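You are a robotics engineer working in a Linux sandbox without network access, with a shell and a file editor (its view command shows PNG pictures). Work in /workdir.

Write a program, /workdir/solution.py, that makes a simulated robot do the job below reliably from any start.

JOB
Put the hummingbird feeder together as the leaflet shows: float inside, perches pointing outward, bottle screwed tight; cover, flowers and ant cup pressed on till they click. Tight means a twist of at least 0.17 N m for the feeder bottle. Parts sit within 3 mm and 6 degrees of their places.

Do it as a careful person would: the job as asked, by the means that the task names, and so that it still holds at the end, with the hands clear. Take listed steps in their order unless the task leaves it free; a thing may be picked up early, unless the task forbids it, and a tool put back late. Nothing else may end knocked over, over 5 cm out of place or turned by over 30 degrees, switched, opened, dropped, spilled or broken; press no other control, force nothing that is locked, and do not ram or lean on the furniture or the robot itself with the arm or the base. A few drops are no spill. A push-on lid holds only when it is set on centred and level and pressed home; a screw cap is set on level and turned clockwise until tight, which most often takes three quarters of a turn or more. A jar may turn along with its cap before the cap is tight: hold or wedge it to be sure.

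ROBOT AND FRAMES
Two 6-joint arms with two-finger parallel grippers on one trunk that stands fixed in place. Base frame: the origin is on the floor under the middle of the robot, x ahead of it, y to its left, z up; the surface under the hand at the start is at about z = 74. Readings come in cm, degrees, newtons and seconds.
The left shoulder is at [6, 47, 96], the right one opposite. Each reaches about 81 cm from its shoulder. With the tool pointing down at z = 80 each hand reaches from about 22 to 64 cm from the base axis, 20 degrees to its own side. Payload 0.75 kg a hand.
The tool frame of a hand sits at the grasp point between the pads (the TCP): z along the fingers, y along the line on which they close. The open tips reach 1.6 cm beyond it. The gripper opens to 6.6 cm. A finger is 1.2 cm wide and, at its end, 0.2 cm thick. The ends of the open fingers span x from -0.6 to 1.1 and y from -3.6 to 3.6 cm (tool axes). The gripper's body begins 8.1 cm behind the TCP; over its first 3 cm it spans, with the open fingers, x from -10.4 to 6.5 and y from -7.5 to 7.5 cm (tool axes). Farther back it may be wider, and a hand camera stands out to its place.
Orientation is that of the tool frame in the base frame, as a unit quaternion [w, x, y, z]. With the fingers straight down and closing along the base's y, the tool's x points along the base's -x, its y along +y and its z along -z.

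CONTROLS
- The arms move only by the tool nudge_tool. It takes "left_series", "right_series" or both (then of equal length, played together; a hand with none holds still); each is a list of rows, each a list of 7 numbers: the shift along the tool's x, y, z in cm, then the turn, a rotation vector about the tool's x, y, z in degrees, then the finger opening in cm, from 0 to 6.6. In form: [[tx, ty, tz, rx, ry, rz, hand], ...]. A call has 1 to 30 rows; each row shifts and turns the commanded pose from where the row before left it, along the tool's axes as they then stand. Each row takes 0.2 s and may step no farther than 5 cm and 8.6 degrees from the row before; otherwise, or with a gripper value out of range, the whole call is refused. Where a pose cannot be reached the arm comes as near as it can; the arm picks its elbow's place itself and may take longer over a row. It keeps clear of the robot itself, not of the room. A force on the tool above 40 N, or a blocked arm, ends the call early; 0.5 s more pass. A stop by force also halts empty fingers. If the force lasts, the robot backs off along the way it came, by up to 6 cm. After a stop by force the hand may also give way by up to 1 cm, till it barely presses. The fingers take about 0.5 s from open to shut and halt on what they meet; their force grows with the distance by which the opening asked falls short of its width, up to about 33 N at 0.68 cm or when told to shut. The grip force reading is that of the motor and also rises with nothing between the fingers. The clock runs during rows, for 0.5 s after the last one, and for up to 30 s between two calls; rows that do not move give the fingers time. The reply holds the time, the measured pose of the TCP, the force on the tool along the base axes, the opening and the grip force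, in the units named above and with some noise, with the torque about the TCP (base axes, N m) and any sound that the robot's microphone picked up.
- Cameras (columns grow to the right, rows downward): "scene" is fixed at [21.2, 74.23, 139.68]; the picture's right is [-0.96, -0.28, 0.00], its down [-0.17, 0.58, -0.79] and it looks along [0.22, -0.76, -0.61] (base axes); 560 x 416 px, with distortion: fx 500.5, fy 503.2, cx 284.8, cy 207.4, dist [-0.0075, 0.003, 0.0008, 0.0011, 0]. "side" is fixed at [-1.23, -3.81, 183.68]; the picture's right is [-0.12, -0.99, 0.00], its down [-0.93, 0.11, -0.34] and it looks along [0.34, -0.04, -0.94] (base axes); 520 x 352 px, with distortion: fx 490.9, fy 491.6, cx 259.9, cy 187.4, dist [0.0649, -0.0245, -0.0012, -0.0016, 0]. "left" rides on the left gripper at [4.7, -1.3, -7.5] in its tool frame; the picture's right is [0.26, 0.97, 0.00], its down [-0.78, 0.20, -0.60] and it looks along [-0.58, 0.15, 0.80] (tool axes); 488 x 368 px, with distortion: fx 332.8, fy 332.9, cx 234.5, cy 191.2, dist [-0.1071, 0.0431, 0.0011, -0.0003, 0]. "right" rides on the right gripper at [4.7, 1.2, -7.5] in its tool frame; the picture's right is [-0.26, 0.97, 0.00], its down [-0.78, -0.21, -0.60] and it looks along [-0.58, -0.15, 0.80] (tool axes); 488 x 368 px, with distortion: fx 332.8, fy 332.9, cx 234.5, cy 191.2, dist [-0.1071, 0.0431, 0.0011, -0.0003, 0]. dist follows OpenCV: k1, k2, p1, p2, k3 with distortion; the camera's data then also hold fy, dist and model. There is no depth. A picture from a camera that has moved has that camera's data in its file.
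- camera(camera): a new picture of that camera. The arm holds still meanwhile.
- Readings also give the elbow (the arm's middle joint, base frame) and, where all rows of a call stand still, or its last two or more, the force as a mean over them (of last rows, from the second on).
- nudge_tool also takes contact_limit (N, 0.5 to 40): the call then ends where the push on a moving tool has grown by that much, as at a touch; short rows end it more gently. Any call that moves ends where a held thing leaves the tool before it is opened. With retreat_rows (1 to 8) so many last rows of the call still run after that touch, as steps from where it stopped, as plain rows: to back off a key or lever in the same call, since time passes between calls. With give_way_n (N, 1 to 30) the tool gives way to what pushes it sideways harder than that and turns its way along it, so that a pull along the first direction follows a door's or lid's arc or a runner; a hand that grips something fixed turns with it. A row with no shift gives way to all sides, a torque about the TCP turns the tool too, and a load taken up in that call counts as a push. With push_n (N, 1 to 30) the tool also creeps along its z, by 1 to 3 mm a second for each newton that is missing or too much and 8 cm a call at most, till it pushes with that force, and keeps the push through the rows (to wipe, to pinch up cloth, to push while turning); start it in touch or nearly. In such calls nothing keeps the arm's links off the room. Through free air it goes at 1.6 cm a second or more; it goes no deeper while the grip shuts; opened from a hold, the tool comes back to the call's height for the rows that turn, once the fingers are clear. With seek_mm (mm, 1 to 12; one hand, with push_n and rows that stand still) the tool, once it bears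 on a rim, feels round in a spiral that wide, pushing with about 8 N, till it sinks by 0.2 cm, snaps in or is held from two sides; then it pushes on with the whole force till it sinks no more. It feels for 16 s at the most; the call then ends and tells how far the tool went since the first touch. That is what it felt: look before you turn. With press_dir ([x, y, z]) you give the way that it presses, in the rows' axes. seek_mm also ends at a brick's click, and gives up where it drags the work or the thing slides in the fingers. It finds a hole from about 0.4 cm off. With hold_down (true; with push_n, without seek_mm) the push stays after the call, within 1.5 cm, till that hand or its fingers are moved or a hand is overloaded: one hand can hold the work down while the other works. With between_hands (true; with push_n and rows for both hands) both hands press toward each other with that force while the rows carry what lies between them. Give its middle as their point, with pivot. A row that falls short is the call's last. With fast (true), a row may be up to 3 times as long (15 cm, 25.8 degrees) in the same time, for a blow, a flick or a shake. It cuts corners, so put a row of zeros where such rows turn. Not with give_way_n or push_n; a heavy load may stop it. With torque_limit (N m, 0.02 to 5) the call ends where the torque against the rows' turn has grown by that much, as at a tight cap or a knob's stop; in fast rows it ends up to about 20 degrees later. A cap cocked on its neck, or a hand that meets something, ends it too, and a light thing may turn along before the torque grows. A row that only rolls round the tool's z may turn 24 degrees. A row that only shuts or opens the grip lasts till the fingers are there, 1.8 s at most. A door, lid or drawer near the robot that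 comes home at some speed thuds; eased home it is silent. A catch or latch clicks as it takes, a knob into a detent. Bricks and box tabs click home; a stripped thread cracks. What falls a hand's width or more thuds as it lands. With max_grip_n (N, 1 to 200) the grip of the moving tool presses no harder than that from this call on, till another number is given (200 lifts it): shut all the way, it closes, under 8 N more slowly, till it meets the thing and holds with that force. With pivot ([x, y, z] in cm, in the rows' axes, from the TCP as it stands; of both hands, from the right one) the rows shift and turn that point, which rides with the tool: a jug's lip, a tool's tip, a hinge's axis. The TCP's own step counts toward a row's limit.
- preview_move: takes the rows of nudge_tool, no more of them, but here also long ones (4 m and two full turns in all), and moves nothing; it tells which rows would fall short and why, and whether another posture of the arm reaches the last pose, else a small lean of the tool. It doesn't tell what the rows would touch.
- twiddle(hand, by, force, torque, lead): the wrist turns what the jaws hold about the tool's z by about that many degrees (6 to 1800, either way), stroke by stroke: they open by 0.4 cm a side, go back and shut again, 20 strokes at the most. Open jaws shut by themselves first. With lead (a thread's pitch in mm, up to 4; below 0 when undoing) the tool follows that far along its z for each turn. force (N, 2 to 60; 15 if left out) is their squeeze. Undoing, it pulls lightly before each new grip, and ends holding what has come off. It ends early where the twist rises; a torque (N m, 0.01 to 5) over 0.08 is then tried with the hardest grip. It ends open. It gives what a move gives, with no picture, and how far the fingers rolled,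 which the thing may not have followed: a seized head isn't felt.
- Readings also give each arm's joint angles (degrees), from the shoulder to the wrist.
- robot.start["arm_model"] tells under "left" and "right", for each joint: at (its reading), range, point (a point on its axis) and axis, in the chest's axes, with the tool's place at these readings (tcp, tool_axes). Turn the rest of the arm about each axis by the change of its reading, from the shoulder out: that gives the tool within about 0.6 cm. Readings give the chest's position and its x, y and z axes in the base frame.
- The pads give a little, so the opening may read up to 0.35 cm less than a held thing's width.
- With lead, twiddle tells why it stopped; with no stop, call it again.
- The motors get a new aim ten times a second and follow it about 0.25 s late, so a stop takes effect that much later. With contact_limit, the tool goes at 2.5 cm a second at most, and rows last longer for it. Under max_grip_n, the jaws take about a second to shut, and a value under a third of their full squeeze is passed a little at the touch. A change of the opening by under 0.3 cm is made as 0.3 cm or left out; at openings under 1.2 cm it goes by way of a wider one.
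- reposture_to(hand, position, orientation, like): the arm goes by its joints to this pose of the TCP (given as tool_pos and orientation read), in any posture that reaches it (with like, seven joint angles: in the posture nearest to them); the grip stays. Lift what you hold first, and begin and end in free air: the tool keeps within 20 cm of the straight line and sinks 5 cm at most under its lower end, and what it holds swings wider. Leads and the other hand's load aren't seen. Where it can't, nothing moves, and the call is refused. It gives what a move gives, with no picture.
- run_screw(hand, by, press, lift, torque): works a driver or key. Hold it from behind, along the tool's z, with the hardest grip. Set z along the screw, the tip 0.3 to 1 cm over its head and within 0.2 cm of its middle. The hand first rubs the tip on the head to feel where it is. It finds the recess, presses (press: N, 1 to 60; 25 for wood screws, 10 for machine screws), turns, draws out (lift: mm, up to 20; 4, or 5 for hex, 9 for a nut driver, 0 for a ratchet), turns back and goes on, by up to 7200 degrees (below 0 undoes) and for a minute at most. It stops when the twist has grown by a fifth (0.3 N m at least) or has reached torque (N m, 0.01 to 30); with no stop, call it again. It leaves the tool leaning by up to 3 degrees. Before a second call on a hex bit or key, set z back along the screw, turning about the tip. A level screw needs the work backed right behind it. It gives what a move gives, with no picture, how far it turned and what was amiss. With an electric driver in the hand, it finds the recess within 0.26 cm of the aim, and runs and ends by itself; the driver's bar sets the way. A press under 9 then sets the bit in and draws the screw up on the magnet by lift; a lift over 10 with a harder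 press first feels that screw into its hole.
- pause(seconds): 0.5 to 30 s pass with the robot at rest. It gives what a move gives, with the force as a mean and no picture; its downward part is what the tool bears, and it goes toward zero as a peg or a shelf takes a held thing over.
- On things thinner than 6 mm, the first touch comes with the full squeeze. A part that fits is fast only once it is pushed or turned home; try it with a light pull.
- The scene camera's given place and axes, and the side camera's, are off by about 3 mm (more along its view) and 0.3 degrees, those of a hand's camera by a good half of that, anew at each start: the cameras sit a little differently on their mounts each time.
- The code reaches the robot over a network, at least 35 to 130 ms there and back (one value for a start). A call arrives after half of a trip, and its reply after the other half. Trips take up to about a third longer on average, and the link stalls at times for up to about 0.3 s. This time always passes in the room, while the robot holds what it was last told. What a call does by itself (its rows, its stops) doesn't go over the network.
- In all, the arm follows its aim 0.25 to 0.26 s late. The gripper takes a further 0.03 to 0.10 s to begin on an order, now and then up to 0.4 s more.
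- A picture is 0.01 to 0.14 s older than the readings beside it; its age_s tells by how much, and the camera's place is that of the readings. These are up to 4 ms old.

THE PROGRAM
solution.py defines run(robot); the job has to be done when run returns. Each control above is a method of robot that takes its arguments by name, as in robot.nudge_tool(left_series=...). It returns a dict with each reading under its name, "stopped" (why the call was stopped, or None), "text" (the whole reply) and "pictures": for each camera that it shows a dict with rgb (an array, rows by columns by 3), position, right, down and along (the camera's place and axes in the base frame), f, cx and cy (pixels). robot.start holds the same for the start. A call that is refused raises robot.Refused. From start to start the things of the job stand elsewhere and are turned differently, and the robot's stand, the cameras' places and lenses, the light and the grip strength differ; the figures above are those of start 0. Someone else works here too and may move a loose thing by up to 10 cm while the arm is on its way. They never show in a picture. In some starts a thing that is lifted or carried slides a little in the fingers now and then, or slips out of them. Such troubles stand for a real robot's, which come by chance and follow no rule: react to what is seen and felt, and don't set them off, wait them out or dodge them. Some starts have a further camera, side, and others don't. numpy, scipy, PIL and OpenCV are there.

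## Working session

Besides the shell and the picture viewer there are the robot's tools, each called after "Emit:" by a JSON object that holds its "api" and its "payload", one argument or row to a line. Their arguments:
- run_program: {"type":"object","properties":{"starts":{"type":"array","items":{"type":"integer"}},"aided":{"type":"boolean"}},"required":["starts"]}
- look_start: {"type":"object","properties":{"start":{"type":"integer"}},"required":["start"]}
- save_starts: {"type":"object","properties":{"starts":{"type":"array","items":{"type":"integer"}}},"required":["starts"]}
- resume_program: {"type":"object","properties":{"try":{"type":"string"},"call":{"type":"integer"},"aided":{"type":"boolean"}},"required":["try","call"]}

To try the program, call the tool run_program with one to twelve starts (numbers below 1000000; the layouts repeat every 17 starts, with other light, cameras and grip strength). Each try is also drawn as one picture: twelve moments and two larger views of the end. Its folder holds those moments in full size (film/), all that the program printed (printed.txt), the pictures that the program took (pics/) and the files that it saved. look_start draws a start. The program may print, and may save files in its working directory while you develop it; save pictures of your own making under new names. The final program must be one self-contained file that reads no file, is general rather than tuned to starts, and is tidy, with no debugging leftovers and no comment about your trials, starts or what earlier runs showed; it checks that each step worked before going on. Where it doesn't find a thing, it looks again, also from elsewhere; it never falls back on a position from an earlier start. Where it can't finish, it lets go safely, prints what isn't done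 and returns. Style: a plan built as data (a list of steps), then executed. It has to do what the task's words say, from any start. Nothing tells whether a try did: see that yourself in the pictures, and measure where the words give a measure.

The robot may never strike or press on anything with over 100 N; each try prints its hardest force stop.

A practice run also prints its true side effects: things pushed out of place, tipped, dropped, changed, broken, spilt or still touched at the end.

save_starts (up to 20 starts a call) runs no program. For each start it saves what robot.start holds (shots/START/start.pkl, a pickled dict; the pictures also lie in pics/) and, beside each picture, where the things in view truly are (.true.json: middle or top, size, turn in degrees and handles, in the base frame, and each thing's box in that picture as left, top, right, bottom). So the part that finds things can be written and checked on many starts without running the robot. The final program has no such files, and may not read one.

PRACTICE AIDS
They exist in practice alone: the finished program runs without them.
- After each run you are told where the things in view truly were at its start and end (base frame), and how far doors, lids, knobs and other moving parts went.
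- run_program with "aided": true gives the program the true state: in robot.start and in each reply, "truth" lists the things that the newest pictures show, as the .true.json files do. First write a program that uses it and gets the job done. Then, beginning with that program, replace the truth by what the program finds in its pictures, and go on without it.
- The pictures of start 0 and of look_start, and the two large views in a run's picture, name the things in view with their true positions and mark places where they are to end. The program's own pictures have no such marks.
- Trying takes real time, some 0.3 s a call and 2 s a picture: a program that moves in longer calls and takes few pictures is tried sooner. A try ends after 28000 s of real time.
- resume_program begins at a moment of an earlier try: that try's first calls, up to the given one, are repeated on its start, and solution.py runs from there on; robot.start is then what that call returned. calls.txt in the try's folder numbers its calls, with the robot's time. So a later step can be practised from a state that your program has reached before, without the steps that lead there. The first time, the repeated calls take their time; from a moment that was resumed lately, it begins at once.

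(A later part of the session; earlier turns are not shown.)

```bash
cd /workdir && cat src/60_scene.py
```

```text
# ---------------------------------------------------------------- knowing where things are

FEEDER_MARKS = lathe((8.5, 1), (6, 2.6), sides=12)
SLIDES = twisted(shift(PAD), grid((-0.8, -0.4, 0, 0.4, 0.8), [0], (-0.4, 0, 0.4, 0.8), [0], (-30, -12, 0, 12, 30), [0])) @ shift(-PAD)


def marks_of(thing):
    """A few points spread over a thing."""
    points = thing.kind.looks.points
    return apply(thing.pose, points[::1 + len(points) // 40])


class Scene(Room):
    """The room together with the ways of finding things in it and of keeping track of them."""

    def __init__(self, robot):
        super().__init__(robot)
        self.table = np.array([[18, -80], [90, 80]])
        self.leaflet = fixture('leaflet', (0, 1), (-1, 1), (0, 1), shift([200, 0, 0]))
        self.feeder = None

    def all_of(self, kind):
        return [thing for thing in self.things if thing.kind is kind]

    def tall_things(self, beside):
        return [bottle for bottle in self.all_of(BOTTLE) if not bottle.is_on(beside)]

    def on_table_top(self, spot):
        behind = apply(inv(self.leaflet.pose), spot)[0]
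        return (spot[:2] > self.table[0]).all() and (spot[:2] < self.table[1]).all() and (behind[0] < 0 or abs(behind[1]) > 21)

    def sight(self, view, thing):
        """A view with the pixels that tell nothing about this thing: what is before it or of its colour."""
        eye = origin(view.camera)

        def hides(other):
            if other is thing or other.kind in BLOCKS:
                return False
            if other.kind.colour == thing.kind.colour or (other.kind.colour, thing.kind.colour) == ('red', 'pink'):
                return True
            if thing.is_on(other) or thing.is_on(view.arm):
                return False
            return other.is_on(thing) or norm(other.centre - eye) < norm(thing.centre - eye)

        return view, view.hiding(filter(hides, self.things))

    def spotted(self, kind, views, known, spread=RESTING):
        """Matches of a kind to whatever the known things leave unexplained in the views, the surest first."""
        matches = []
        for view in views:
            hidden = view.hiding([thing for thing in known if thing.kind not in BLOCKS] + [self.leaflet], 5)
            for blob in candidates(view, kind, hidden, self.on_table_top):
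                match = recognise([(view, hidden)], kind, blob, spread)
                if match.score > 0.5:
                    match.score *= min(1, 0.55 + 0.5 * in_sight(view, kind, match.pose, hidden))
                    matches.append(match)
        return sorted(matches, key=lambda match: -match.score)

    def discover(self, kind, views):
        """Adds the parts of a kind that are still missing and that the views show."""
        for match in self.spotted(kind, views, self.things):
            thing = Thing(kind, match.pose)
            apart = all(other.distance(thing.centre[None]) > 0.4 * kind.looks.radius
                        for other in self.things if other.kind not in BLOCKS)
            if match.score > 0.45 and apart and len(self.all_of(kind)) < kind.count:
                thing.lost = match.score < 0.65 or thing.lies_oddly
                self.things.append(thing)

    # the first look round

    def sweep(self, arm, aside):
        """Pictures of an arm's half of the table from above."""
        side, views = arm.side, []
        near = [shift([24, (y + aside) * side, 99]) @ turn(Y, 14) for y in (58, 41, 23, 5)]
        far = [shift([42, (y + aside) * side, 100]) @ turn(Z, -side * yaw) @ turn(Y, -4)
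               for y, yaw in ((8, 8), (25, 0), (41, 0), (58, 0))]
        self.use(arm)
        arm.grip(OPEN)
        for pose in near + far:
            self.go(arm, arm.solve(pose @ DOWN))
            views.append(self.photograph(arm))
        return views

    def calibrate(self):
        """Looks at the base in many postures, which shows how the arms differ from their readings."""
        calibration, base = Calibration(self.arms), self.feeder
        for arm in self.arms[::-1]:
            self.use(arm)
            postures, used = [], 0
            while used < 8 and len(postures) < 13:
                postures.append(self.viewpoint(arm, apply(base.pose, FEEDER_MARKS), (23, 34), postures, slant=50))
                self.go(arm, postures[-1])
                view = self.photograph(arm)
                match = self.search(base, [(view, view.blocked)], LOOSE, LOOSE)
                if match.score > 0.7 and match.points > 100:
                    change = twist_to(base.pose, match.pose)
                    if not calibration.stays or norm(change[[0, 1, 5]] / [1, 1, 6]) > (1 if used > 1 else 5):
                        calibration.begin_stay(match.pose)
                    calibration.add(view, match)
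                    base.pose, used = calibration.stays[-1], used + 1
            if used < 5:
                raise Trouble(f'the {arm.hand} camera does not see the base')

    def survey(self):
        """Calibrates both arms and finds the furniture and all parts."""
        self.things, self.feeder, views = [], None, []
        self.furniture[2:] = [fixture('things', (18, 100), (-100, 100), (0, 88)),
                              fixture('leaflet', (0, 30), (-100, 100), (0, 31), shift([48, 0, TABLE]) @ turn(Y, 29.7))]
        for aside in (0, 8, 4):
            for arm in self.arms:
                views += self.sweep(arm, aside)
                remove_cast(arm, [view for view in views if view.arm is arm])
            if self.feeder is None:
                match = best_of(self.spotted(BASE, views, [], LOOSE))
                if match.score < 0.7:
                    continue
                self.feeder = Thing(BASE, on_table(BASE, levelled(match.pose)))
                self.things.append(self.feeder)
                self.calibrate()
                self.table = np.array(find_table(views))
                self.leaflet = find_leaflet(views, self.table[1, 0])
            for kind in PARTS[1:]:
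                self.discover(kind, views)
            if all(len(self.all_of(kind)) == kind.count for kind in PARTS):
                break
        if self.feeder is None:
            raise Trouble('the base is nowhere to be seen')
        self.things += find_blocks(views, self.things, self.on_table_top)
        (_, right), (far, left) = self.table
        self.furniture[2:] = [self.leaflet, fixture('wall', (far, 200), (-200, 200), (0, 200)),
                              fixture('ledge', (far - 7, 200), (-200, 200), (96, 200)),
                              fixture('neighbour', (0, 200), (-200, right), (0, 92)),
                              fixture('neighbour', (0, 200), (left, 200), (0, 92))]

    # looking again

    def search(self, thing, sights, near, anew):
        """The best match of a thing close to where it was or, failing that, in its neighbourhood."""
        kind, (view, hidden) = thing.kind, sights[-1]
        match = refine(sights, kind, thing.pose, near)
        if match.score < 0.8 or thing.lost and thing is not self.feeder:
            blobs_near = candidates(view, kind, hidden, lambda spot: norm((spot - thing.centre)[:2]) < 16 and self.on_table_top(spot))
            other = best_of(recognise(sights, kind, blob, anew) for blob in blobs_near)
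            if max(match.score, other.score) < 0.75 and len(sights) > 1 and thing is not self.feeder:
                turns = ANY_TURN if kind in (PERCH, FLOWER, FLOAT) else None
                odd = best_of(recognise(sights, kind, blob, LOOSE, turns) for blob in blobs_near)
                other = odd if odd.score > other.score + 0.05 else other
            match = other if other.score > match.score + 0.03 else match
        match.pose = spun_like(kind, match.pose, thing.pose)
        return match

    def locate(self, thing, views):
        """Updates a thing's pose from pictures; False if they do not show it."""
        if thing is self.feeder:
            thing.pose = on_table(BASE, levelled(thing.pose))
        match = self.search(thing, [self.sight(view, thing) for view in views], LEVEL if thing is self.feeder else KNOWN, RESTING)
        if match.score < 0.55 or match.points < (50 if thing is self.feeder else 25):
            return False
        thing.pose = match.pose
        return True

    def inspect(self, arm, thing):
        """Looks at a thing from near, and if it is gone, round about from higher up."""
        self.use(arm)
        self.open_if_free(arm, OPEN)
        size, expected, postures, views = thing.kind.looks.radius, thing.centre, [], []
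        for attempt in range(8):
            points, distances = marks_of(thing), (13 + size, 18 + size)
            if attempt and not views:
                points, distances = thing.centre + lathe((5, 0), (11, 0), sides=12), (27, 36)
            postures.append(self.viewpoint(arm, points, distances, postures, 35, self.tall_things(thing)))
            self.go(arm, postures[-1])
            views = views[-1:] + [self.photograph(arm)]
            if self.locate(thing, views):
                plain = thing.kind is not PERCH and not thing.lies_oddly and norm(thing.centre - expected) < 1.5
                if len(views) > 1 or plain and not attempt:
                    thing.lost = False
                    return
            else:
                view, hidden = self.sight(views[-1], thing)
                unsure = candidates(view, thing.kind, hidden, lambda spot: norm(spot - thing.centre) < 3)
                views = [view] if unsure or self.locate(thing, [view]) else []
        if thing is not self.feeder:
            self.things.remove(thing)
        raise Trouble(f'the {thing.kind.name} is not where it was')

    def measure_held(self, view, thing):
        """Fits the part between the fingers: as it was or, if that suits the picture badly, as it may have slid."""
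        kind, tool, (_, hidden) = thing.kind, view.arm.pose, self.sight(view, thing)
        match = fit([(view, hidden)], kind, thing.pose, HELD, (8, 5, 3, 2), tool[:3, :3], worth=25)
        if match.share < 0.85:
            poses = tool @ SLIDES @ thing.place
            overlaps = [overlap(view.covered(pose, kind.solids), view.coloured(kind.colour), hidden) for pose in poses]
            slid = max((fit([(view, hidden)], kind, pose, SLID, (14, 9, 5, 3, 2), tool[:3, :3], worth=50)
                        for pose in (thing.pose, *poses[np.argsort(overlaps)[-2:]])), key=lambda match: match.share)
            if slid.share > max(match.share + 0.15, 0.6) and slid.points > 1.1 * match.points:
                match = slid
        if match.share > 0.35 and match.points >= 15:
            thing.pose = match.pose
        return match

    def sits(self, view, thing):
        """Whether a picture shows a part in the place where it has been put; None if that place is hidden."""
        view, hidden = self.sight(view, thing)
        if in_sight(view, thing.kind, thing.pose, hidden) > 0.3:
            return refine([(view, hidden)], thing.kind, thing.pose, SEATED).score > 0.55
```

```bash
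cd /workdir && cat src/70_planner.py src/80_skills.py
```

```text
# ---------------------------------------------------------------- choosing arm, grasp and goal

HOVER = 5.0
OVER_BOTTLE = 19.0
RELAY_COST = 4.0


@cache
def grasps(kind):
    """All poses of the tool on a part in which the fingers fit round it, and the grip of each."""
    poses, grips = [], []
    for grip in kind.grips:
        across = unit(np.cross(Z + 1e-6 * Y, grip.axes))
        frames = np.array([pose_from([x, y, np.cross(x, y)], grip.centre) for x, y in zip(across, grip.axes)])
        tools = frames[:, None, None] @ turn(Y, np.arange(-180, 180, grip.step))[:, None] @ about_z(2) @ shift(grip.depth * Z - PAD)
        tools = tools.reshape(-1, 4, 4)
        for gap in (grip.width + 0.4, grip.gap):
            hand = np.vstack([finger(gap, side, z) for side in (-1, 1) for z in np.arange(1.6, -6, -0.3)] + [HAND_BODY])
            tools = tools[kind.bulk.distance(apply(tools, hand)).min(1) > 0.02]
        poses += list(tools)
        grips += [grip] * len(tools)
    return np.array(poses), grips


@dataclass
class Goals:
    """The poses in which a thing may end, the height from which it is lowered and the force that presses it home."""
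    poses: np.ndarray
    lift: float
    force: float = 0


@dataclass
class Move:
    """One carry: an arm takes a thing with a grasp and brings it to a goal, a seat or a spot on the table.

    A part that is let go over the table comes to `rest` in a pose of its own.
    """
    cost: float
    arm: Arm = None
    thing: Thing = None
    grasp: np.ndarray = None
    grip: Grip = None
    goal: np.ndarray = None
    rest: np.ndarray = None
    source: np.ndarray = None


class Planner(Scene):
    """Weighs up the ways of bringing a part somewhere."""

    @staticmethod
    def strain(arm, tools):
        """How awkward these poses of the tool are: far from upright or near the ends of the joints' travel."""
        tilt = angle_between(axis_of(tools), -Z)
        cost = np.full(tilt.shape, np.inf)
        q = arm.solve(tools[tilt < 62])
        near_end = np.maximum(1 - np.minimum(q - JOINT_LOW, JOINT_HIGH - q) / [10, 12, 25, 40, 15, 25], 0)
        cost[tilt < 62] = np.nan_to_num((tilt[tilt < 62] / 28) ** 2 + 2 * np.square(near_end).sum(-1), nan=np.inf)
        return cost

    def effort(self, arm, tools, grips, lift, obstacles):
        """The cost of having the tool in these poses, with room to come and go, to shut and to lift the part."""
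        cost, mounted = self.strain(arm, tools), [thing for thing in obstacles if thing.holder is self.feeder]
        for grip in set(grips):
            chosen = np.isfinite(cost) & [other is grip for other in grips]
            _, first, same = np.unique(np.int32(np.round(tools[chosen][:, :3].reshape(-1, 12) * 50 + 0.123)), axis=0,
                                       return_index=True, return_inverse=True)
            poses, room = tools[chosen][first], np.ones(len(first))
            checks = [(way, grip.gap, obstacles, 0) for way in
                      (poses, poses @ shift(-2 * Z), poses @ shift(-HOVER * Z), shift(lift * Z) @ poses)]
            for way, gap, things, margin in checks + [(poses, grip.width, mounted, 0.1)] * bool(mounted):
                postures = arm.solve(way)
                room[np.isnan(postures[:, 0])] = 0
                for part in np.array_split(np.flatnonzero(room > 0.1), 1 + len(poses) // 200):
                    room[part] = np.minimum(room[part], self.clearance(arm, postures[part], gap, things) - margin)
            cost[chosen] += np.where(room > 0.1, 2 * (1 - room) ** 2, np.inf)[same.ravel()]
        return cost

    def fetching(self, arm, thing):
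        """The cost of each grasp on a thing where it lies."""
        poses, grips = grasps(thing.kind)
        others = [other for other in self.obstacles(arm) if other is not thing]
        return self.effort(arm, thing.pose @ poses, grips, 3, others) + [grip.cost for grip in grips]

    def seating(self, arm, thing, goals, chosen):
        """The cost of each goal with each chosen grasp; a part is best held toward the camera and pressed from above."""
        poses, grips = grasps(thing.kind)
        tools = goals.poses[:, None] @ poses[chosen]
        unseen = np.maximum(0.2 - apply(inv(poses[chosen]), thing.kind.looks.centre)[:, 0, 0], 0)
        aslant = goals.force / 27 * (angle_between(axis_of(tools), -Z) / 30) ** 4
        return self.effort(arm, tools, [grips[k] for k in chosen], goals.lift, self.obstacles(thing, arm)) + unseen + aslant

    def direct(self, thing, goals):
        """The best single carry of a thing to one of the goals."""
        poses, grips = grasps(thing.kind)
        best = Move(np.inf)
        for arm in self.arms:
            fetch = np.where([grip.firm for grip in grips], self.fetching(arm, thing), np.inf)
            usable = np.flatnonzero(fetch < min(best.cost, fetch.min() + 6))
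            if len(usable):
                cost = fetch[usable] + self.seating(arm, thing, goals, usable)
                goal, index = np.unravel_index(cost.argmin(), cost.shape)
                if cost.min() < best.cost:
                    best = Move(cost.min(), arm, thing, poses[usable[index]], grips[usable[index]], goals.poses[goal])
        return best

    def free_spots(self, spared, inset, step=2):
        """Spots on the table top and the free room round each."""
        spots = grid(np.arange(max(self.table[0, 0], 20) + inset, self.table[1, 0] - inset, step),
                     np.arange(self.table[0, 1] + inset, self.table[1, 1] - inset, step), [TABLE])
        spots = spots[[self.on_table_top(spot) for spot in spots]]
        room = np.full(len(spots), 99.0)
        for obstacle in self.obstacles(*spared)[2:]:
            hull = cv2.convexHull(np.float32(apply(obstacle.pose, obstacle.kind.bulk.points)[:, :2]))
            room = np.minimum(room, [-cv2.pointPolygonTest(hull, tuple(map(float, spot[:2])), True) for spot in spots])
        return spots, room

    def places_for(self, thing):
        """Free places on the table: the poses in which to let a thing go, those it comes to rest in, and their cost."""
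        kind = thing.kind
        spots, room = self.free_spots([thing], 5 + kind.looks.radius)
        crowded = np.maximum(kind.looks.radius + 6 - room, 0) ** 2 / 8 + np.where(room < kind.looks.radius + 1.5, np.inf, 0)
        crowded += norm(spots - thing.centre) / 60
        reach = np.array([stretch(arm, spots, 48) for arm in self.arms])
        chosen = {index for score in (*reach, reach.sum(0)) for index in spread_out(spots, score + crowded, 2, 5)}
        if not chosen:
            raise Trouble(f'there is no room for the {kind.name}')
        places = [(spots[index], crowded[index], yaw, drop) for index in chosen for yaw in about_z(12) for drop in kind.drops]
        let_go, resting = (on_table(kind, np.array([shift(spot) @ yaw @ drop[k] @ shift(-kind.looks.centre)
                                                    for spot, _, yaw, drop in places])) for k in (0, 1))
        return let_go, resting, np.array([crowd + angle_between(drop[0][2, :3], drop[1][2, :3]) / 40 for _, crowd, _, drop in places])

    def over_table(self, arm, kind, places):
        """The cost of each grasp on a part in each of these free places."""
        poses, grips = grasps(kind)
        hands = np.array([apply(pose, np.vstack([finger(grip.gap, -1, 1.6), finger(grip.gap, 1, 1.6), HAND_BODY]))
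                          for pose, grip in zip(poses, grips)])
        levels, same = np.unique(places[:, 2].round(3), axis=0, return_inverse=True)
        lowest = (hands @ levels[:, :3].T + levels[:, 3] - TABLE - np.r_[np.zeros(12), np.full(len(HAND_BODY), 0.6)][:, None]).min(1)
        place, index = np.nonzero(lowest.T[same.ravel()] > 0.15)
        cost = np.full((len(places), len(poses)), np.inf)
        cost[place, index] = self.strain(arm, places[place] @ poses[index])
        return cost

    def relay(self, thing, goals):
        """The best first carry of a series that lays a part down and takes it anew till it can go to a goal."""
        poses, grips = grasps(thing.kind)
        let_go, resting, penalty = self.places_for(thing)
        penalty, extra = penalty + RELAY_COST, np.array([grip.cost for grip in grips])
        firm, seat = np.flatnonzero([grip.firm for grip in grips]), np.full((2, len(grips)), np.inf)
        for k, arm in enumerate(self.arms):
            seat[k, firm] = self.seating(arm, thing, goals, firm).min(0)
        put, take = ([self.over_table(arm, thing.kind, places) for arm in self.arms] for places in (let_go, resting))
        onward = np.full(len(let_go), np.inf)
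        for _ in range(3):
            held = [np.minimum(seat[k], (put[k] + (onward + penalty)[:, None]).min(0)) for k in range(2)]
            onward = np.min([(take[k] + held[k] + extra).min(1) for k in range(2)], 0)

        def among_obstacles(arm, pose, strain, other_costs):
            few = np.argsort(strain + other_costs)[:40]
            cost = other_costs[few] + self.effort(arm, pose @ poses[few], [grips[i] for i in few], 3, self.obstacles(thing, arm))
            return cost.min(), few[cost.argmin()]

        best = Move(np.inf)
        for k, arm in enumerate(self.arms):
            fetch = self.fetching(arm, thing)
            hope = (fetch + put[k]).min(1) + penalty + onward
            for place in np.argsort(hope)[:40]:
                if hope[place] < best.cost - 1:
                    cost, index = among_obstacles(arm, let_go[place], put[k][place], fetch)
                    cost += penalty[place] + min(among_obstacles(taker, resting[place], take[j][place], held[j] + extra)[0]
                                                 for j, taker in enumerate(self.arms))
                    if cost < best.cost:
                        best = Move(cost, arm, thing, poses[index], grips[index], let_go[place], resting[place])
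        return best

    def next_move(self, things, goals):
        """A good carry for one of the things: straight to a goal if that is easy enough."""
        best = Move(np.inf)
        for plan, good_enough in ((self.direct, 3), (self.relay, 12)):
            for thing in sorted(things, key=lambda thing: norm(thing.centre - self.feeder.centre)):
                best = min(best, plan(thing, goals), key=lambda move: move.cost)
                if best.cost < good_enough:
                    break
            if best.cost < 8:
                break
        if best.arm is None:
            for thing in things:
                thing.lost = True
            raise Trouble(f'no hand can bring the {things[0].kind.name} to its place')
        return best

    def site_cost(self, spots, parts):
        """How hard it is to bring the parts to a feeder that stands on these spots, and to screw its bottle tight."""
        onto = np.array([stretch(arm, spots, 51) for arm in self.arms])
        above = shift(spots * [1, 1, 0] + (TABLE + OVER_BOTTLE + 1) * Z) @ DOWN
        cost = np.min([30 * stretch(arm, spots, 53) + 50 * np.isnan(arm.solve(above @ about_z(2)[:, None])[..., 0]).all(0)
                       for arm in self.arms], 0)
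        for part in parts:
            fetch = np.array([stretch(arm, part.centre, 55) for arm in self.arms])
            cost += np.minimum((fetch[:, None] + onto).min(0) - fetch.min(), onto.min(0) + 2 * RELAY_COST)
        return cost

    def better_site(self, parts):
        """The carry of the feeder to a place that suits the parts better; its cost is net of that gain."""
        feeder = self.feeder
        spots, room = self.free_spots([feeder], 9, step=1)
        cost = self.site_cost(spots, parts) + np.where(room > 9.6, np.maximum(13 - room, 0) ** 2 / 4, np.inf)
        cost += np.maximum(31 - spots[:, 0], 0) ** 2 / 2 - self.site_cost(feeder.centre[None], parts)
        best = Move(np.inf)
        for index in spread_out(spots, cost, 5, 4):
            if cost[index] < min(best.cost, -RELAY_COST):
                move = self.direct(feeder, Goals(shift(spots[index]) @ about_z(12), 3))
                move.cost += cost[index]
                best = min(best, move, key=lambda move: move.cost)
        return best


def distance_from(arm, spots):
    return norm((spots - arm.shoulder)[..., :2])


def stretch(arm, spots, easy):
    """A cost that grows as spots lie farther from an arm's shoulder than is easy, or very close to it."""
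    distance = distance_from(arm, spots)
    return (distance - np.clip(distance, 43, easy)) ** 2 / 50


def spread_out(spots, cost, count, apart):
    """The indices of the cheapest few spots that lie well apart."""
    chosen = []
    for index in np.argsort(cost)[:np.isfinite(cost).sum()]:
        if len(chosen) < count and all(norm(spots[index] - spots[other]) >= apart for other in chosen):
            chosen.append(index)
    return chosen
# ---------------------------------------------------------------- handling parts

PROBES = turn(Z, 137.5 * np.arange(8))[:, :3, 0] * np.r_[0, np.linspace(0.15, 0.32, 7)][:, None]


class Handler(Planner):
    """Takes parts, carries them, sets them down and pushes them into their seats."""

    def __init__(self, robot):
        super().__init__(robot)
        self.move = None

    def go_to(self, arm, pose):
        posture = arm.solve(pose)
        if np.isnan(posture).any():
            raise Trouble(f'the {arm.hand} arm cannot reach that far')
        self.go(arm, posture)

    def pick(self, move):
        """Takes a thing and lifts it; False if it has turned out to lie otherwise than was thought."""
        arm, thing, planned = move.arm, move.thing, move.thing.pose
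        self.use(arm)
        arm.opening = arm.gap = move.grip.gap
        self.go(arm, self.side_step(arm, thing.pose @ move.grasp @ shift(-HOVER * Z), marks_of(thing)))
        views = []
        for distance in (2.5, 0):
            views.append(self.photograph(arm))
            if not self.locate(thing, views) and (distance or not self.locate(thing, views[:1])):
                self.inspect(arm, thing)
                return False
            change = twist_to(planned, thing.pose)
            if norm(change[:3]) > 1 or norm(change[3:]) > 12:
                return False
            goal = thing.pose @ move.grasp
            if distance:
                self.go_to(arm, goal @ shift(-HOVER * Z))
            arm.slide(goal @ shift(-distance * Z))
        arm.tip = PAD
        arm.settle(goal, 0.15)
        arm.grip(0)
        if not self.holds(move):
            self.let_go(move)
            thing.lost = True
            raise Trouble(f'the fingers missed the {thing.kind.name}')
        self.move, move.source = move, thing.pose
        thing.give_to(arm)
        arm.retreat(shift(3 * Z) @ arm.pose)
        self.check_held(move)
        return True

    @staticmethod
    def holds(move):
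        return max(move.grip.width - 0.5, 0.05) < move.arm.gap < move.grip.width + 0.25

    def check_held(self, move):
        """Makes sure that the part is still in the hand and measures how it lies there; returns the picture."""
        if not self.holds(move):
            raise Trouble(f'the {move.thing.kind.name} is not between the fingers as it should be')
        view = self.photograph(move.arm)
        self.measure_held(view, move.thing)
        return view

    def let_go(self, move, holder=None):
        """Opens the hand and draws it back; over the table it opens wide, so that nothing stays hooked on a finger."""
        arm, wide = move.arm, min(move.grip.gap + 2.5 * (holder is None), OPEN)
        move.thing.give_to(holder)
        self.move = None
        arm.grip(move.grip.gap)
        for back in (1.5, HOVER - 1.5):
            self.open_if_free(arm, wide, move.thing)
            arm.retreat(arm.pose @ shift(-back * Z))
        self.open_if_free(arm, wide, move.thing)

    def lay_down(self, move):
        arm, thing = move.arm, move.thing
        self.go_to(arm, shift(3 * Z) @ move.goal @ inv(thing.place))
        self.measure_held(self.photograph(arm), thing)
        arm.slide(shift(0.1 * Z) @ move.goal @ inv(thing.place))
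        thing.lost = True
        self.let_go(move)
        thing.pose = move.goal if move.rest is None else move.rest

    def put_aside(self, move):
        """Lays a part that could not be brought to its goal on a free spot close by, or back where it was."""
        arm, thing = move.arm, move.thing
        arm.retreat(shift(2.5 * Z) @ arm.pose)
        let_go, resting, cost = self.places_for(thing)
        let_go, resting = (np.concatenate([poses, [move.source]]) for poses in (let_go, resting))
        cost = np.r_[cost + norm(origin(let_go[:-1]) - thing.centre) / 8 + self.random.uniform(0, 1, len(cost)), 8]
        cost += np.minimum(self.effort(arm, let_go @ inv(thing.place), [move.grip], 3, self.obstacles(arm)), 99)
        move.goal, move.rest = let_go[cost.argmin()], resting[cost.argmin()]
        self.lay_down(move)

    def recover(self):
        """Gets the hands empty and clear after a mishap."""
        move = self.move
        if move:
            move.arm.grip(0)
            if move.arm.gap > min(0.5 * move.grip.width, 0.15):
                self.put_aside(move)
            else:
                move.thing.give_to(None)
                move.thing.pose, move.thing.lost, self.move = on_table(move.thing.kind, move.thing.pose), True, None
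        for arm in self.arms:
            if self.clearance(arm, arm.q[None], arm.gap, self.obstacles(arm))[0] < 0.5:
                arm.retreat(arm.pose @ shift(-3 * Z))

    def line_up(self, move, seat, depth):
        """Holds a part just over the mouth of its seat, by pictures of both; returns the tool's pose at home."""
        arm, thing, feeder = move.arm, move.thing, self.feeder

        def goal(height):
            return feeder.pose @ seat @ shift(height * Z) @ inv(thing.place)

        bottom = thing.kind.bulk.low[2] * Z
        marks = np.vstack([apply(seat, lathe((1.2, depth), sides=12) + bottom), FEEDER_MARKS])
        for _ in range(4):
            self.go(arm, self.side_step(arm, goal(depth + 2), apply(feeder.pose, marks)))
            before = feeder.pose
            if not self.locate(feeder, [self.check_held(move)]):
                self.inspect(arm, feeder)
            elif norm(origin(before) - origin(feeder.pose)) < 1:
                break
        self.go_to(arm, goal(depth + 2))
        arm.slide(goal(depth + 0.6))
        self.locate(feeder, [self.check_held(move)])
        arm.tip = apply(thing.place, bottom)[0]
        return goal(0)

    @staticmethod
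    def sink(arm, home, joint):
        """Lowers the held part till it is home or on the rim, pressing harder where it sticks; returns its height."""
        height, push, arm.snaps = -arm.miss(home)[2], 0, 0
        for _ in range(40):
            inside = joint.has_entered(height)
            arm.lean(shift((height - (0.4 if inside and height > 0.6 else 0.22)) * Z) @ home, push)
            progress, height = height + arm.miss(home)[2], -arm.miss(home)[2]
            if arm.snaps > 0 or height < (-0.5 if joint.force else 0.15):
                break
            if progress > 0.06:
                continue
            if inside and arm.force[2] < max(joint.force, 5) and push < 36:
                push += 3.5 if arm.force[2] > 5 else 1.5
            elif not inside and push < (4 if arm.force[2] < 3 else 1):
                push += 1.5
            else:
                break
        arm.lean(arm.pose, 0)
        return height

    def insert(self, move, seat, joint):
        """Puts the held part into its seat and lets go. Where it meets the rim, it tries spots round about."""
        arm = move.arm
        for _ in range(3):
            home, height = self.line_up(move, seat, joint.depth), joint.depth
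            for aside in apply(turn(Z, self.random.uniform(0, 360)), PROBES):
                arm.settle(shift(aside + (height + 0.5) * Z) @ home, 0.06)
                height = self.sink(arm, shift(aside) @ home, joint)
                if arm.snaps > 0 if joint.clicks else abs(height) < 0.45:
                    self.let_go(move, self.feeder)
                    move.thing.place = seat
                    return
                if joint.has_entered(height) or height > joint.depth + 0.6:
                    break
                arm.retreat(shift(0.6 * Z) @ arm.pose)
            arm.retreat(shift((joint.depth + 2 + arm.miss(home)[2]) * Z) @ arm.pose)
        raise Trouble(f'the {move.thing.kind.name} does not go home')
```

```bash
cd /workdir && cat src/90_assembly.py src/50_room.py
```

```text
# ---------------------------------------------------------------- the assembly

@dataclass(eq=False)
class Joint:
    """How a kind of part is put on.

    It may sit in any of the `seats`, which are given on the base or on the cover, in any of `spins` turns;
    it goes `depth` deep and is pressed with `force` newtons at the most.
    """
    kind: Kind
    seats: np.ndarray
    spins: int
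    depth: float
    force: float
    clicks: bool = False
    on_cover: bool = False

    def has_entered(self, height):
        return height < max(self.depth - 0.4, 0.6 * self.depth)


FLOAT_ON_PIN = Joint(FLOAT, shift([0.4 * Z]), 24, 2.2, 0)
COVER_ON_BASE = Joint(COVER, shift([2.02 * Z]), 4, 0.65, 32, clicks=True)
FLOWER_IN_COVER = Joint(FLOWER, about_z(4) @ shift([4.3, 0, 0.15]), 20, 0.92, 27, clicks=True, on_cover=True)
PERCH_IN_LUG = Joint(PERCH, about_z(4) @ shift([7.5, 0, 2.57]), 1, 1.52, 8)
BOTTLE_IN_NECK = Joint(BOTTLE, shift([3.95 * Z]), 24, 1.07, 5)
CUP_ON_STUD = Joint(CUP, shift([14.86 * Z]), 24, 1.0, 32, clicks=True)

SEATED_WITHIN = np.array([0.35, 0.35, 0.35, 8, 8, 15])
THREAD_TURN = 900
THREAD_PITCH = 0.3
AMPLY_TIGHT = 0.17 + 0.06
LOW_ON_BOTTLE = 9.6
WRIST_FRICTION = 0.05


class Assembler(Handler):
    """The steps of the leaflet. Each can be begun again after a mishap."""

    def __init__(self, robot):
        super().__init__(robot)
        self.cover_seat, self.screwed = None, 0

    def mounted(self, kind):
        return [thing for thing in self.all_of(kind) if thing.holder is self.feeder]

    def loose(self, kind):
        return [thing for thing in self.all_of(kind) if thing.holder is None]

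    def nearest_arm(self, thing):
        return min(self.arms, key=lambda arm: distance_from(arm, thing.centre) + 0.2 * norm(origin(arm.pose) - thing.centre))

    def update(self, kind):
        """Looks for all things that are not where they were, and sweeps the table if no part of this kind is known."""
        for thing in [thing for thing in self.things if thing.lost]:
            self.inspect(self.nearest_arm(thing), thing)
        if not self.loose(kind):
            aside = self.random.uniform(0, 8)
            self.discover(kind, [view for arm in self.arms for view in self.sweep(arm, aside)])
        if not self.loose(kind):
            raise Trouble(f'no {kind.name} is to be seen')

    def mount(self, joint, count=1):
        """Puts on parts of a kind until `count` of them sit."""
        kind = joint.kind
        for _ in range(8):
            if len(self.mounted(kind)) >= count:
                return
            self.update(kind)
            seats = self.cover_seat @ joint.seats if joint.on_cover else joint.seats
            seats = [seat for seat in seats if all(norm(origin(seat) - origin(part.place)) > 1 for part in self.mounted(kind))]
            goals = (self.feeder.pose @ np.array(seats)[:, None] @ about_z(joint.spins)).reshape(-1, 4, 4)
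            seated = [part for part in self.loose(kind) if norm(twist_to(part.pose, goals) / SEATED_WITHIN).min() < 1]
            if seated and not joint.clicks:
                seated[0].give_to(self.feeder)
                continue
            move = self.next_move(self.loose(kind), Goals(goals, joint.depth + 2.3, joint.force))
            seat = inv(self.feeder.pose) @ move.goal
            if not self.pick(move):
                continue
            if move.rest is not None:
                self.lay_down(move)
                continue
            self.insert(move, seat, joint)
            if not joint.clicks and not self.confirm(move.arm, move.thing):
                raise Trouble(f'the {kind.name} does not sit in its place')
        if len(self.mounted(kind)) < count:
            raise Trouble(f'the {kind.name} could not be taken')

    def confirm(self, arm, thing):
        """Looks at a part in its seat; if two pictures show that it is not there, it counts as loose and lost."""
        postures, verdicts = [], []
        while True not in verdicts and verdicts.count(False) < 2 and len(verdicts) < 6:
            if verdicts:
                points = np.vstack([marks_of(thing), apply(self.feeder.pose, FEEDER_MARKS[:12])])
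                postures.append(self.viewpoint(arm, points, (20, 28), postures, past=self.tall_things(thing)))
                self.go(arm, postures[-1])
            view = self.photograph(arm)
            verdicts.append(self.sits(view, thing) if self.locate(self.feeder, [view]) else None)
        if True not in verdicts and False in verdicts:
            thing.give_to(None)
            thing.lost = True
        return not thing.lost

    def close_base(self):
        """Presses the cover on; from then on base and cover are one thing."""
        feeder = self.feeder
        if self.cover_seat is None:
            self.mount(COVER_ON_BASE)
            self.things = [thing for thing in self.things if thing.holder is not feeder]
            self.cover_seat = COVER_ON_BASE.seats[0]
            feeder.kind = covered_base(self.cover_seat)
        arm = self.nearest_arm(feeder)
        self.use(arm)
        self.go(arm, self.viewpoint(arm, apply(feeder.pose, FEEDER_MARKS), (20, 25), slant=30))
        view = self.photograph(arm)
        for _ in range(3):
            if not self.locate(feeder, [view]):
                self.inspect(arm, feeder)
                raise Trouble('the feeder has moved')
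            cover = fit([self.sight(view, feeder)], COVER, feeder.pose @ self.cover_seat, np.r_[SEATED[:3], 0.01, 0.01, 3], (4, 3, 2))
            self.cover_seat = COVER_ON_BASE.seats[0] @ turn(Z, rotvec(inv(feeder.pose) @ cover.pose)[2])
            feeder.kind = covered_base(self.cover_seat)

    def bring_within_reach(self, *kinds):
        """Moves the feeder by its neck if the parts that are still to come are then easier to put on."""
        for _ in range(4):
            self.update(kinds[0])
            move = self.better_site([thing for kind in kinds for thing in self.loose(kind)])
            if move.cost > -1:
                return
            if self.pick(move):
                self.lay_down(move)
                self.inspect(move.arm, self.feeder)
                return

    def tighten_bottle(self):
        """Screws the bottle in from above while pressing down, which keeps the feeder from turning along."""
        feeder, bottle = self.feeder, self.mounted(BOTTLE)[0]
        arm = min(self.arms, key=lambda arm: distance_from(arm, feeder.centre))
        self.use(arm)
        arm.opening, arm.gap, arm.tip = OPEN, OPEN, np.zeros(3)

        def wound_back(height):
            tools = feeder.pose @ shift(height * Z) @ about_z(72) @ DOWN
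            return tools[np.nan_to_num(np.abs(arm.solve(tools)[:, 5] + 158), nan=999).argmin()]

        self.go(arm, self.side_step(arm, wound_back(OVER_BOTTLE), apply(feeder.pose, FEEDER_MARKS)))
        if not self.locate(feeder, [self.photograph(arm)]):
            self.inspect(arm, feeder)
        self.go_to(arm, wound_back(OVER_BOTTLE))
        arm.slide(wound_back(LOW_ON_BOTTLE))
        for _ in range(6):
            arm.follow([arm.solve(wound_back(LOW_ON_BOTTLE))])
            self.locate(feeder, [self.photograph(arm)])
            arm.settle(wound_back(LOW_ON_BOTTLE), 0.1)
            turned, twist = self.stroke(arm)
            self.screwed += turned
            bottle.place = shift(-THREAD_PITCH * min(self.screwed, THREAD_TURN) / 360 * Z) @ BOTTLE_IN_NECK.seats[0]
            if twist > AMPLY_TIGHT:
                break
        arm.retreat(shift((OVER_BOTTLE - LOW_ON_BOTTLE) * Z) @ arm.pose)
        feeder.lost = True
        if twist < AMPLY_TIGHT or self.screwed < 0.6 * THREAD_TURN:
            raise Trouble(f'the bottle has a twist of {twist:.2f} N m after {self.screwed:.0f} degrees')

    def stroke(self, arm):
        """One turn of the wrist with the bottle; returns how far it went and the twist that it ended with."""
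        arm.grip(0)
        start, twist, arm.snaps = arm.q[5], 0, 0
        try:
            if abs(arm.gap - 5.1) > 0.4:
                raise Trouble('the fingers missed the bottle')
            arm.press(10)
            if arm.send(np.tile([0, 0, 0, 0, 0, 12], (int((135 - start) / 12), 1)), torque_limit=0.12)['stopped']:
                arm.aim = arm.q - arm.play(arm.q)[0]
                twist = self.last_twist(arm)
            for force in range(16, 36, 4):
                if arm.snaps < 0:
                    arm.lean(arm.pose, force)
            arm.lean(arm.pose, 0)
        finally:
            arm.grip(OPEN)
        return arm.q[5] - start, twist

    @staticmethod
    def last_twist(arm):
        """Turns on in small steps, pressing ever harder, till the bottle is tight or the wrist is at its end."""
        twist = 0
        for force in (12, 15, 18, 21):
            arm.press(force)
            for _ in range(7):
                if twist > AMPLY_TIGHT or arm.q[5] > 160:
                    return twist
                arm.insist([[0, 0, 0, 0, 0, 4]])
                first = arm.torque[2]
                arm.send(np.zeros((1, 6)))
                twist = min(first, arm.torque[2]) - WRIST_FRICTION
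        return twist

    def check_perches(self):
        """Looks whether the perches, which fit loosely, are still in place, and puts back any that is not."""
        arm = self.nearest_arm(self.feeder)
        self.use(arm)
        for perch in self.mounted(PERCH):
            self.confirm(arm, perch)
        self.mount(PERCH_IN_LUG, PERCH.count)

    def withdraw(self):
        for arm in self.arms:
            self.park(arm)


@dataclass
class Step:
    name: str
    action: callable
    arguments: tuple = ()


PLAN = [
    Step('find the parts', Assembler.survey),
    Step('set the float on its pin', Assembler.mount, (FLOAT_ON_PIN,)),
    Step('press the cover on', Assembler.close_base),
    Step('stand the feeder where the flowers reach it', Assembler.bring_within_reach, (FLOWER, PERCH, BOTTLE, CUP)),
    *(Step(f'press flower {count} on', Assembler.mount, (FLOWER_IN_COVER, count)) for count in (1, 2, 3, 4)),
    Step('stand the feeder where the other parts reach it', Assembler.bring_within_reach, (PERCH, BOTTLE, CUP)),
    *(Step(f'set perch {count} in, pointing outward', Assembler.mount, (PERCH_IN_LUG, count)) for count in (1, 2, 3, 4)),
    Step('set the bottle into the neck', Assembler.mount, (BOTTLE_IN_NECK,)),
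    Step('screw the bottle tight', Assembler.tighten_bottle),
    Step('press the ant cup on', Assembler.mount, (CUP_ON_STUD,)),
    Step('check the perches', Assembler.check_perches),
    Step('take the hands away', Assembler.withdraw),
]
ATTEMPTS = 8


def succeeds(robot, action, *arguments):
    try:
        action(*arguments)
        return True
    except (Trouble, robot.Refused) as trouble:
        print(f'  {trouble}')
        return False


def carry_out(robot, assembler, step):
    return any(succeeds(robot, assembler.recover) and succeeds(robot, step.action, assembler, *step.arguments)
               for _ in range(ATTEMPTS))


def run(robot):
    assembler = Assembler(robot)
    for index, step in enumerate(PLAN):
        if not carry_out(robot, assembler, step):
            carry_out(robot, assembler, PLAN[-1])
            print('Not done:', '; '.join(step.name for step in PLAN[index:]))
            return
    print('The feeder is assembled.')
# ---------------------------------------------------------------- the room and moving through it

class Room:
    """Everything the hands can run into, and safe ways between those things."""

    def __init__(self, robot):
        self.arms = [Arm(robot, 'left'), Arm(robot, 'right')]
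        self.things = []
        self.furniture = [fixture('table', (-50, 150), (-150, 150), (0, TABLE)),
                          fixture('platform', (-30, 18.5), (-64, 64), (0, 83.6))]
        self.random = np.random.default_rng(0)

    def load(self, arm):
        return [thing for thing in self.things if thing.is_on(arm)]

    def obstacles(self, *spared):
        return self.furniture + [thing for thing in self.things if not any(thing.is_on(one) for one in spared)]

    def load_points(self, root):
        """Points on a thing, or a hand's load, with all that is fixed to it, in the root's frame."""
        points = [apply(inv(root.pose) @ thing.pose, thing.kind.bulk.points[::1 + len(thing.kind.bulk.points) // 120])
                  for thing in self.things if thing.is_on(root)]
        return np.vstack([np.zeros((0, 3))] + points)

    @staticmethod
    def room_for(points, obstacles):
        """The least distance from each set of points to the obstacles."""
        return np.min([obstacle.distance(points).min(-1, initial=99) for obstacle in obstacles], 0)

    def clearance(self, arm, postures, gap, obstacles, load=np.zeros((0, 3))):
        """The free room round the arm in each posture; its bulky links count as a little larger."""
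        frames = arm.chain(postures + arm.error[:6])
        forearm = np.moveaxis(np.linspace(origin(frames[2]), origin(frames[3]), 8), 0, -2)
        tips = apply(frames[-1], np.vstack([finger_points(round(gap, 1)), load]))
        return np.minimum(self.room_for(tips, obstacles),
                          np.minimum(self.room_for(apply(frames[-1], HAND_BODY), obstacles) - 0.6,
                                     self.room_for(forearm, obstacles) - 5))

    def route(self, arm, goal):
        """Postures that lead to the goal: out of the tight spot, across as low as is safe, and in again."""
        obstacles, load = self.obstacles(arm), self.load_points(arm)
        ends = np.array([arm.q, goal])
        margin = min(1.3, *self.clearance(arm, ends, arm.gap, obstacles, load) - 0.15)
        tools = arm.tool(ends)
        inward = unit((arm.shoulder - origin(tools)) * [1, 1, 0])

        def free(a, b, margin):
            postures = np.linspace(a, b, int(np.abs(a - b) @ [0.7, 0.7, 0.6, 0.3, 0.3, 0.15]) + 2)
            return all(self.clearance(arm, part, arm.gap, obstacles, load).min() > margin
                       for part in (postures[2::4], postures) if len(part))

        @cache
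        def via(end, rise, back):
            height = max(origin(tools)[:, 2].min() + rise - tools[end, 2, 3], 0)
            posture = arm.solve(shift(height * Z + back * inward[end]) @ tools[end]) if height or back else ends[end]
            return posture if not np.isnan(posture).any() and free(ends[end], posture, margin) else None

        if norm(np.diff(origin(tools), axis=0))[0] < 8 and free(*ends, margin):
            return [goal]
        ways = grid((0, 1.5, 3, 5, 8, 12, 17, 23, 30), (0, 3, 8, 16), (0, 3, 8, 16))
        for wanted in (1.3, margin):
            for rise, out, back in ways[np.argsort(ways @ [1, 0.6, 0.6], kind='stable')]:
                first, second = via(0, rise, out), via(1, rise, back)
                if first is not None and second is not None and free(first, second, wanted):
                    return [first, first, second, second, goal]
        raise Trouble(f'the {arm.hand} arm has no free way')

    def go(self, arm, goal, tries=3):
        """Moves an arm to a posture; if it only stalls under its own weight, it sets off again."""
        path = self.route(arm, goal)
        try:
            arm.follow(path)
        except Trouble:
            if tries == 1 or 'blocked' not in str(arm.reply['stopped']) or norm(arm.force) > 12:
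                raise
            self.go(arm, goal, tries - 1)

    def open_if_free(self, arm, gap, *spared):
        """Opens the fingers this far if there is room for them."""
        if arm.gap < gap - 0.4 and self.clearance(arm, arm.q[None], gap, self.obstacles(*spared))[0] > 0.15:
            arm.grip(gap)

    def park(self, arm):
        goal = arm.solve(shift([30, 55 * arm.side, 102]) @ DOWN)
        if norm(arm.q - goal) > 6:
            self.go(arm, goal)

    def use(self, arm):
        """Gets the other arm out of the way."""
        self.park(next(other for other in self.arms if other is not arm))

    def best_view(self, arm, tools, points, cost):
        """The free posture, for one of these poses, that is cheapest and shows most of the points."""
        postures, hidden = arm.solve(tools), finger_mask(arm, arm.gap)
        for thing in self.load(arm):
            hidden |= silhouette(arm.lens, arm.picture_size, inv(arm.pose @ arm.eye) @ thing.pose, thing.kind.bulk.solids)
        hidden[:8] = hidden[-8:] = hidden[:, :8] = hidden[:, -8:] = 1
        cost = cost(postures) + 12 * sample(hidden, project(arm.lens, apply(inv(tools @ arm.eye), points))).mean(1)
        obstacles, load = self.obstacles(arm), self.load_points(arm)
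        for chunk in np.array_split(np.argsort(cost)[:min(np.isfinite(cost).sum(), 600)], 30):
            free = chunk[self.clearance(arm, postures[chunk], arm.gap, obstacles, load) > 1.5]
            if len(free):
                return postures[free[0]]
        raise Trouble(f'the {arm.hand} arm has nowhere to look from')

    def viewpoint(self, arm, points, distances, unlike=(), slant=45, past=()):
        """A posture from which the camera sees the points, `past` some tall things, other than the given postures."""
        count = 4000
        tools = rot(self.random.normal(0, 18, (count, 3)) * [1, 1, 0]) @ turn(Z, self.random.uniform(0, 360, count)) @ DOWN
        spots = np.c_[self.random.uniform(0.15, 0.85, (count, 2)) * arm.picture_size, np.ones(count)]
        rays = unit(np.einsum('nij,nj->ni', (tools @ arm.eye)[:, :3, :3], spots @ inv(arm.lens).T))
        places = points.mean(0) - rays * self.random.uniform(*distances, (count, 1))

        def cost(postures):
            novelty = norm((postures[:, None] - np.reshape(unlike, (-1, 6))) * [1, 1.5, 1.5, 1, 1, 0.5]).min(1, initial=90)
            sight_lines = points.mean(0) - rays[:, None] * np.arange(2, 20, 2)[:, None]
            blocked = sum(5 * (thing.distance(sight_lines).min(1) < 1.5) for thing in past)
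            return blocked + np.maximum(angle_between(rays, -Z) - slant, 0) / 5 + norm(postures - arm.q) / 120 - novelty / 25

        return self.best_view(arm, shift(places - origin(tools @ arm.eye)) @ tools, points, cost)

    def side_step(self, arm, pose, points):
        """A posture close to this pose of the tool, and hardly turned from it, from which the camera sees the points."""
        steps = self.random.normal(0, 1, (3000, 6)) * [4, 4, 4, 4, 4, 4] * self.random.uniform(0.2, 2, (3000, 1))
        return self.best_view(arm, twisted(pose, steps), points, lambda postures: norm(postures - arm.solve(pose)) / 7)

    def photograph(self, arm):
        return View(arm, arm.robot.camera(camera=arm.hand)['pictures'][arm.hand])
```

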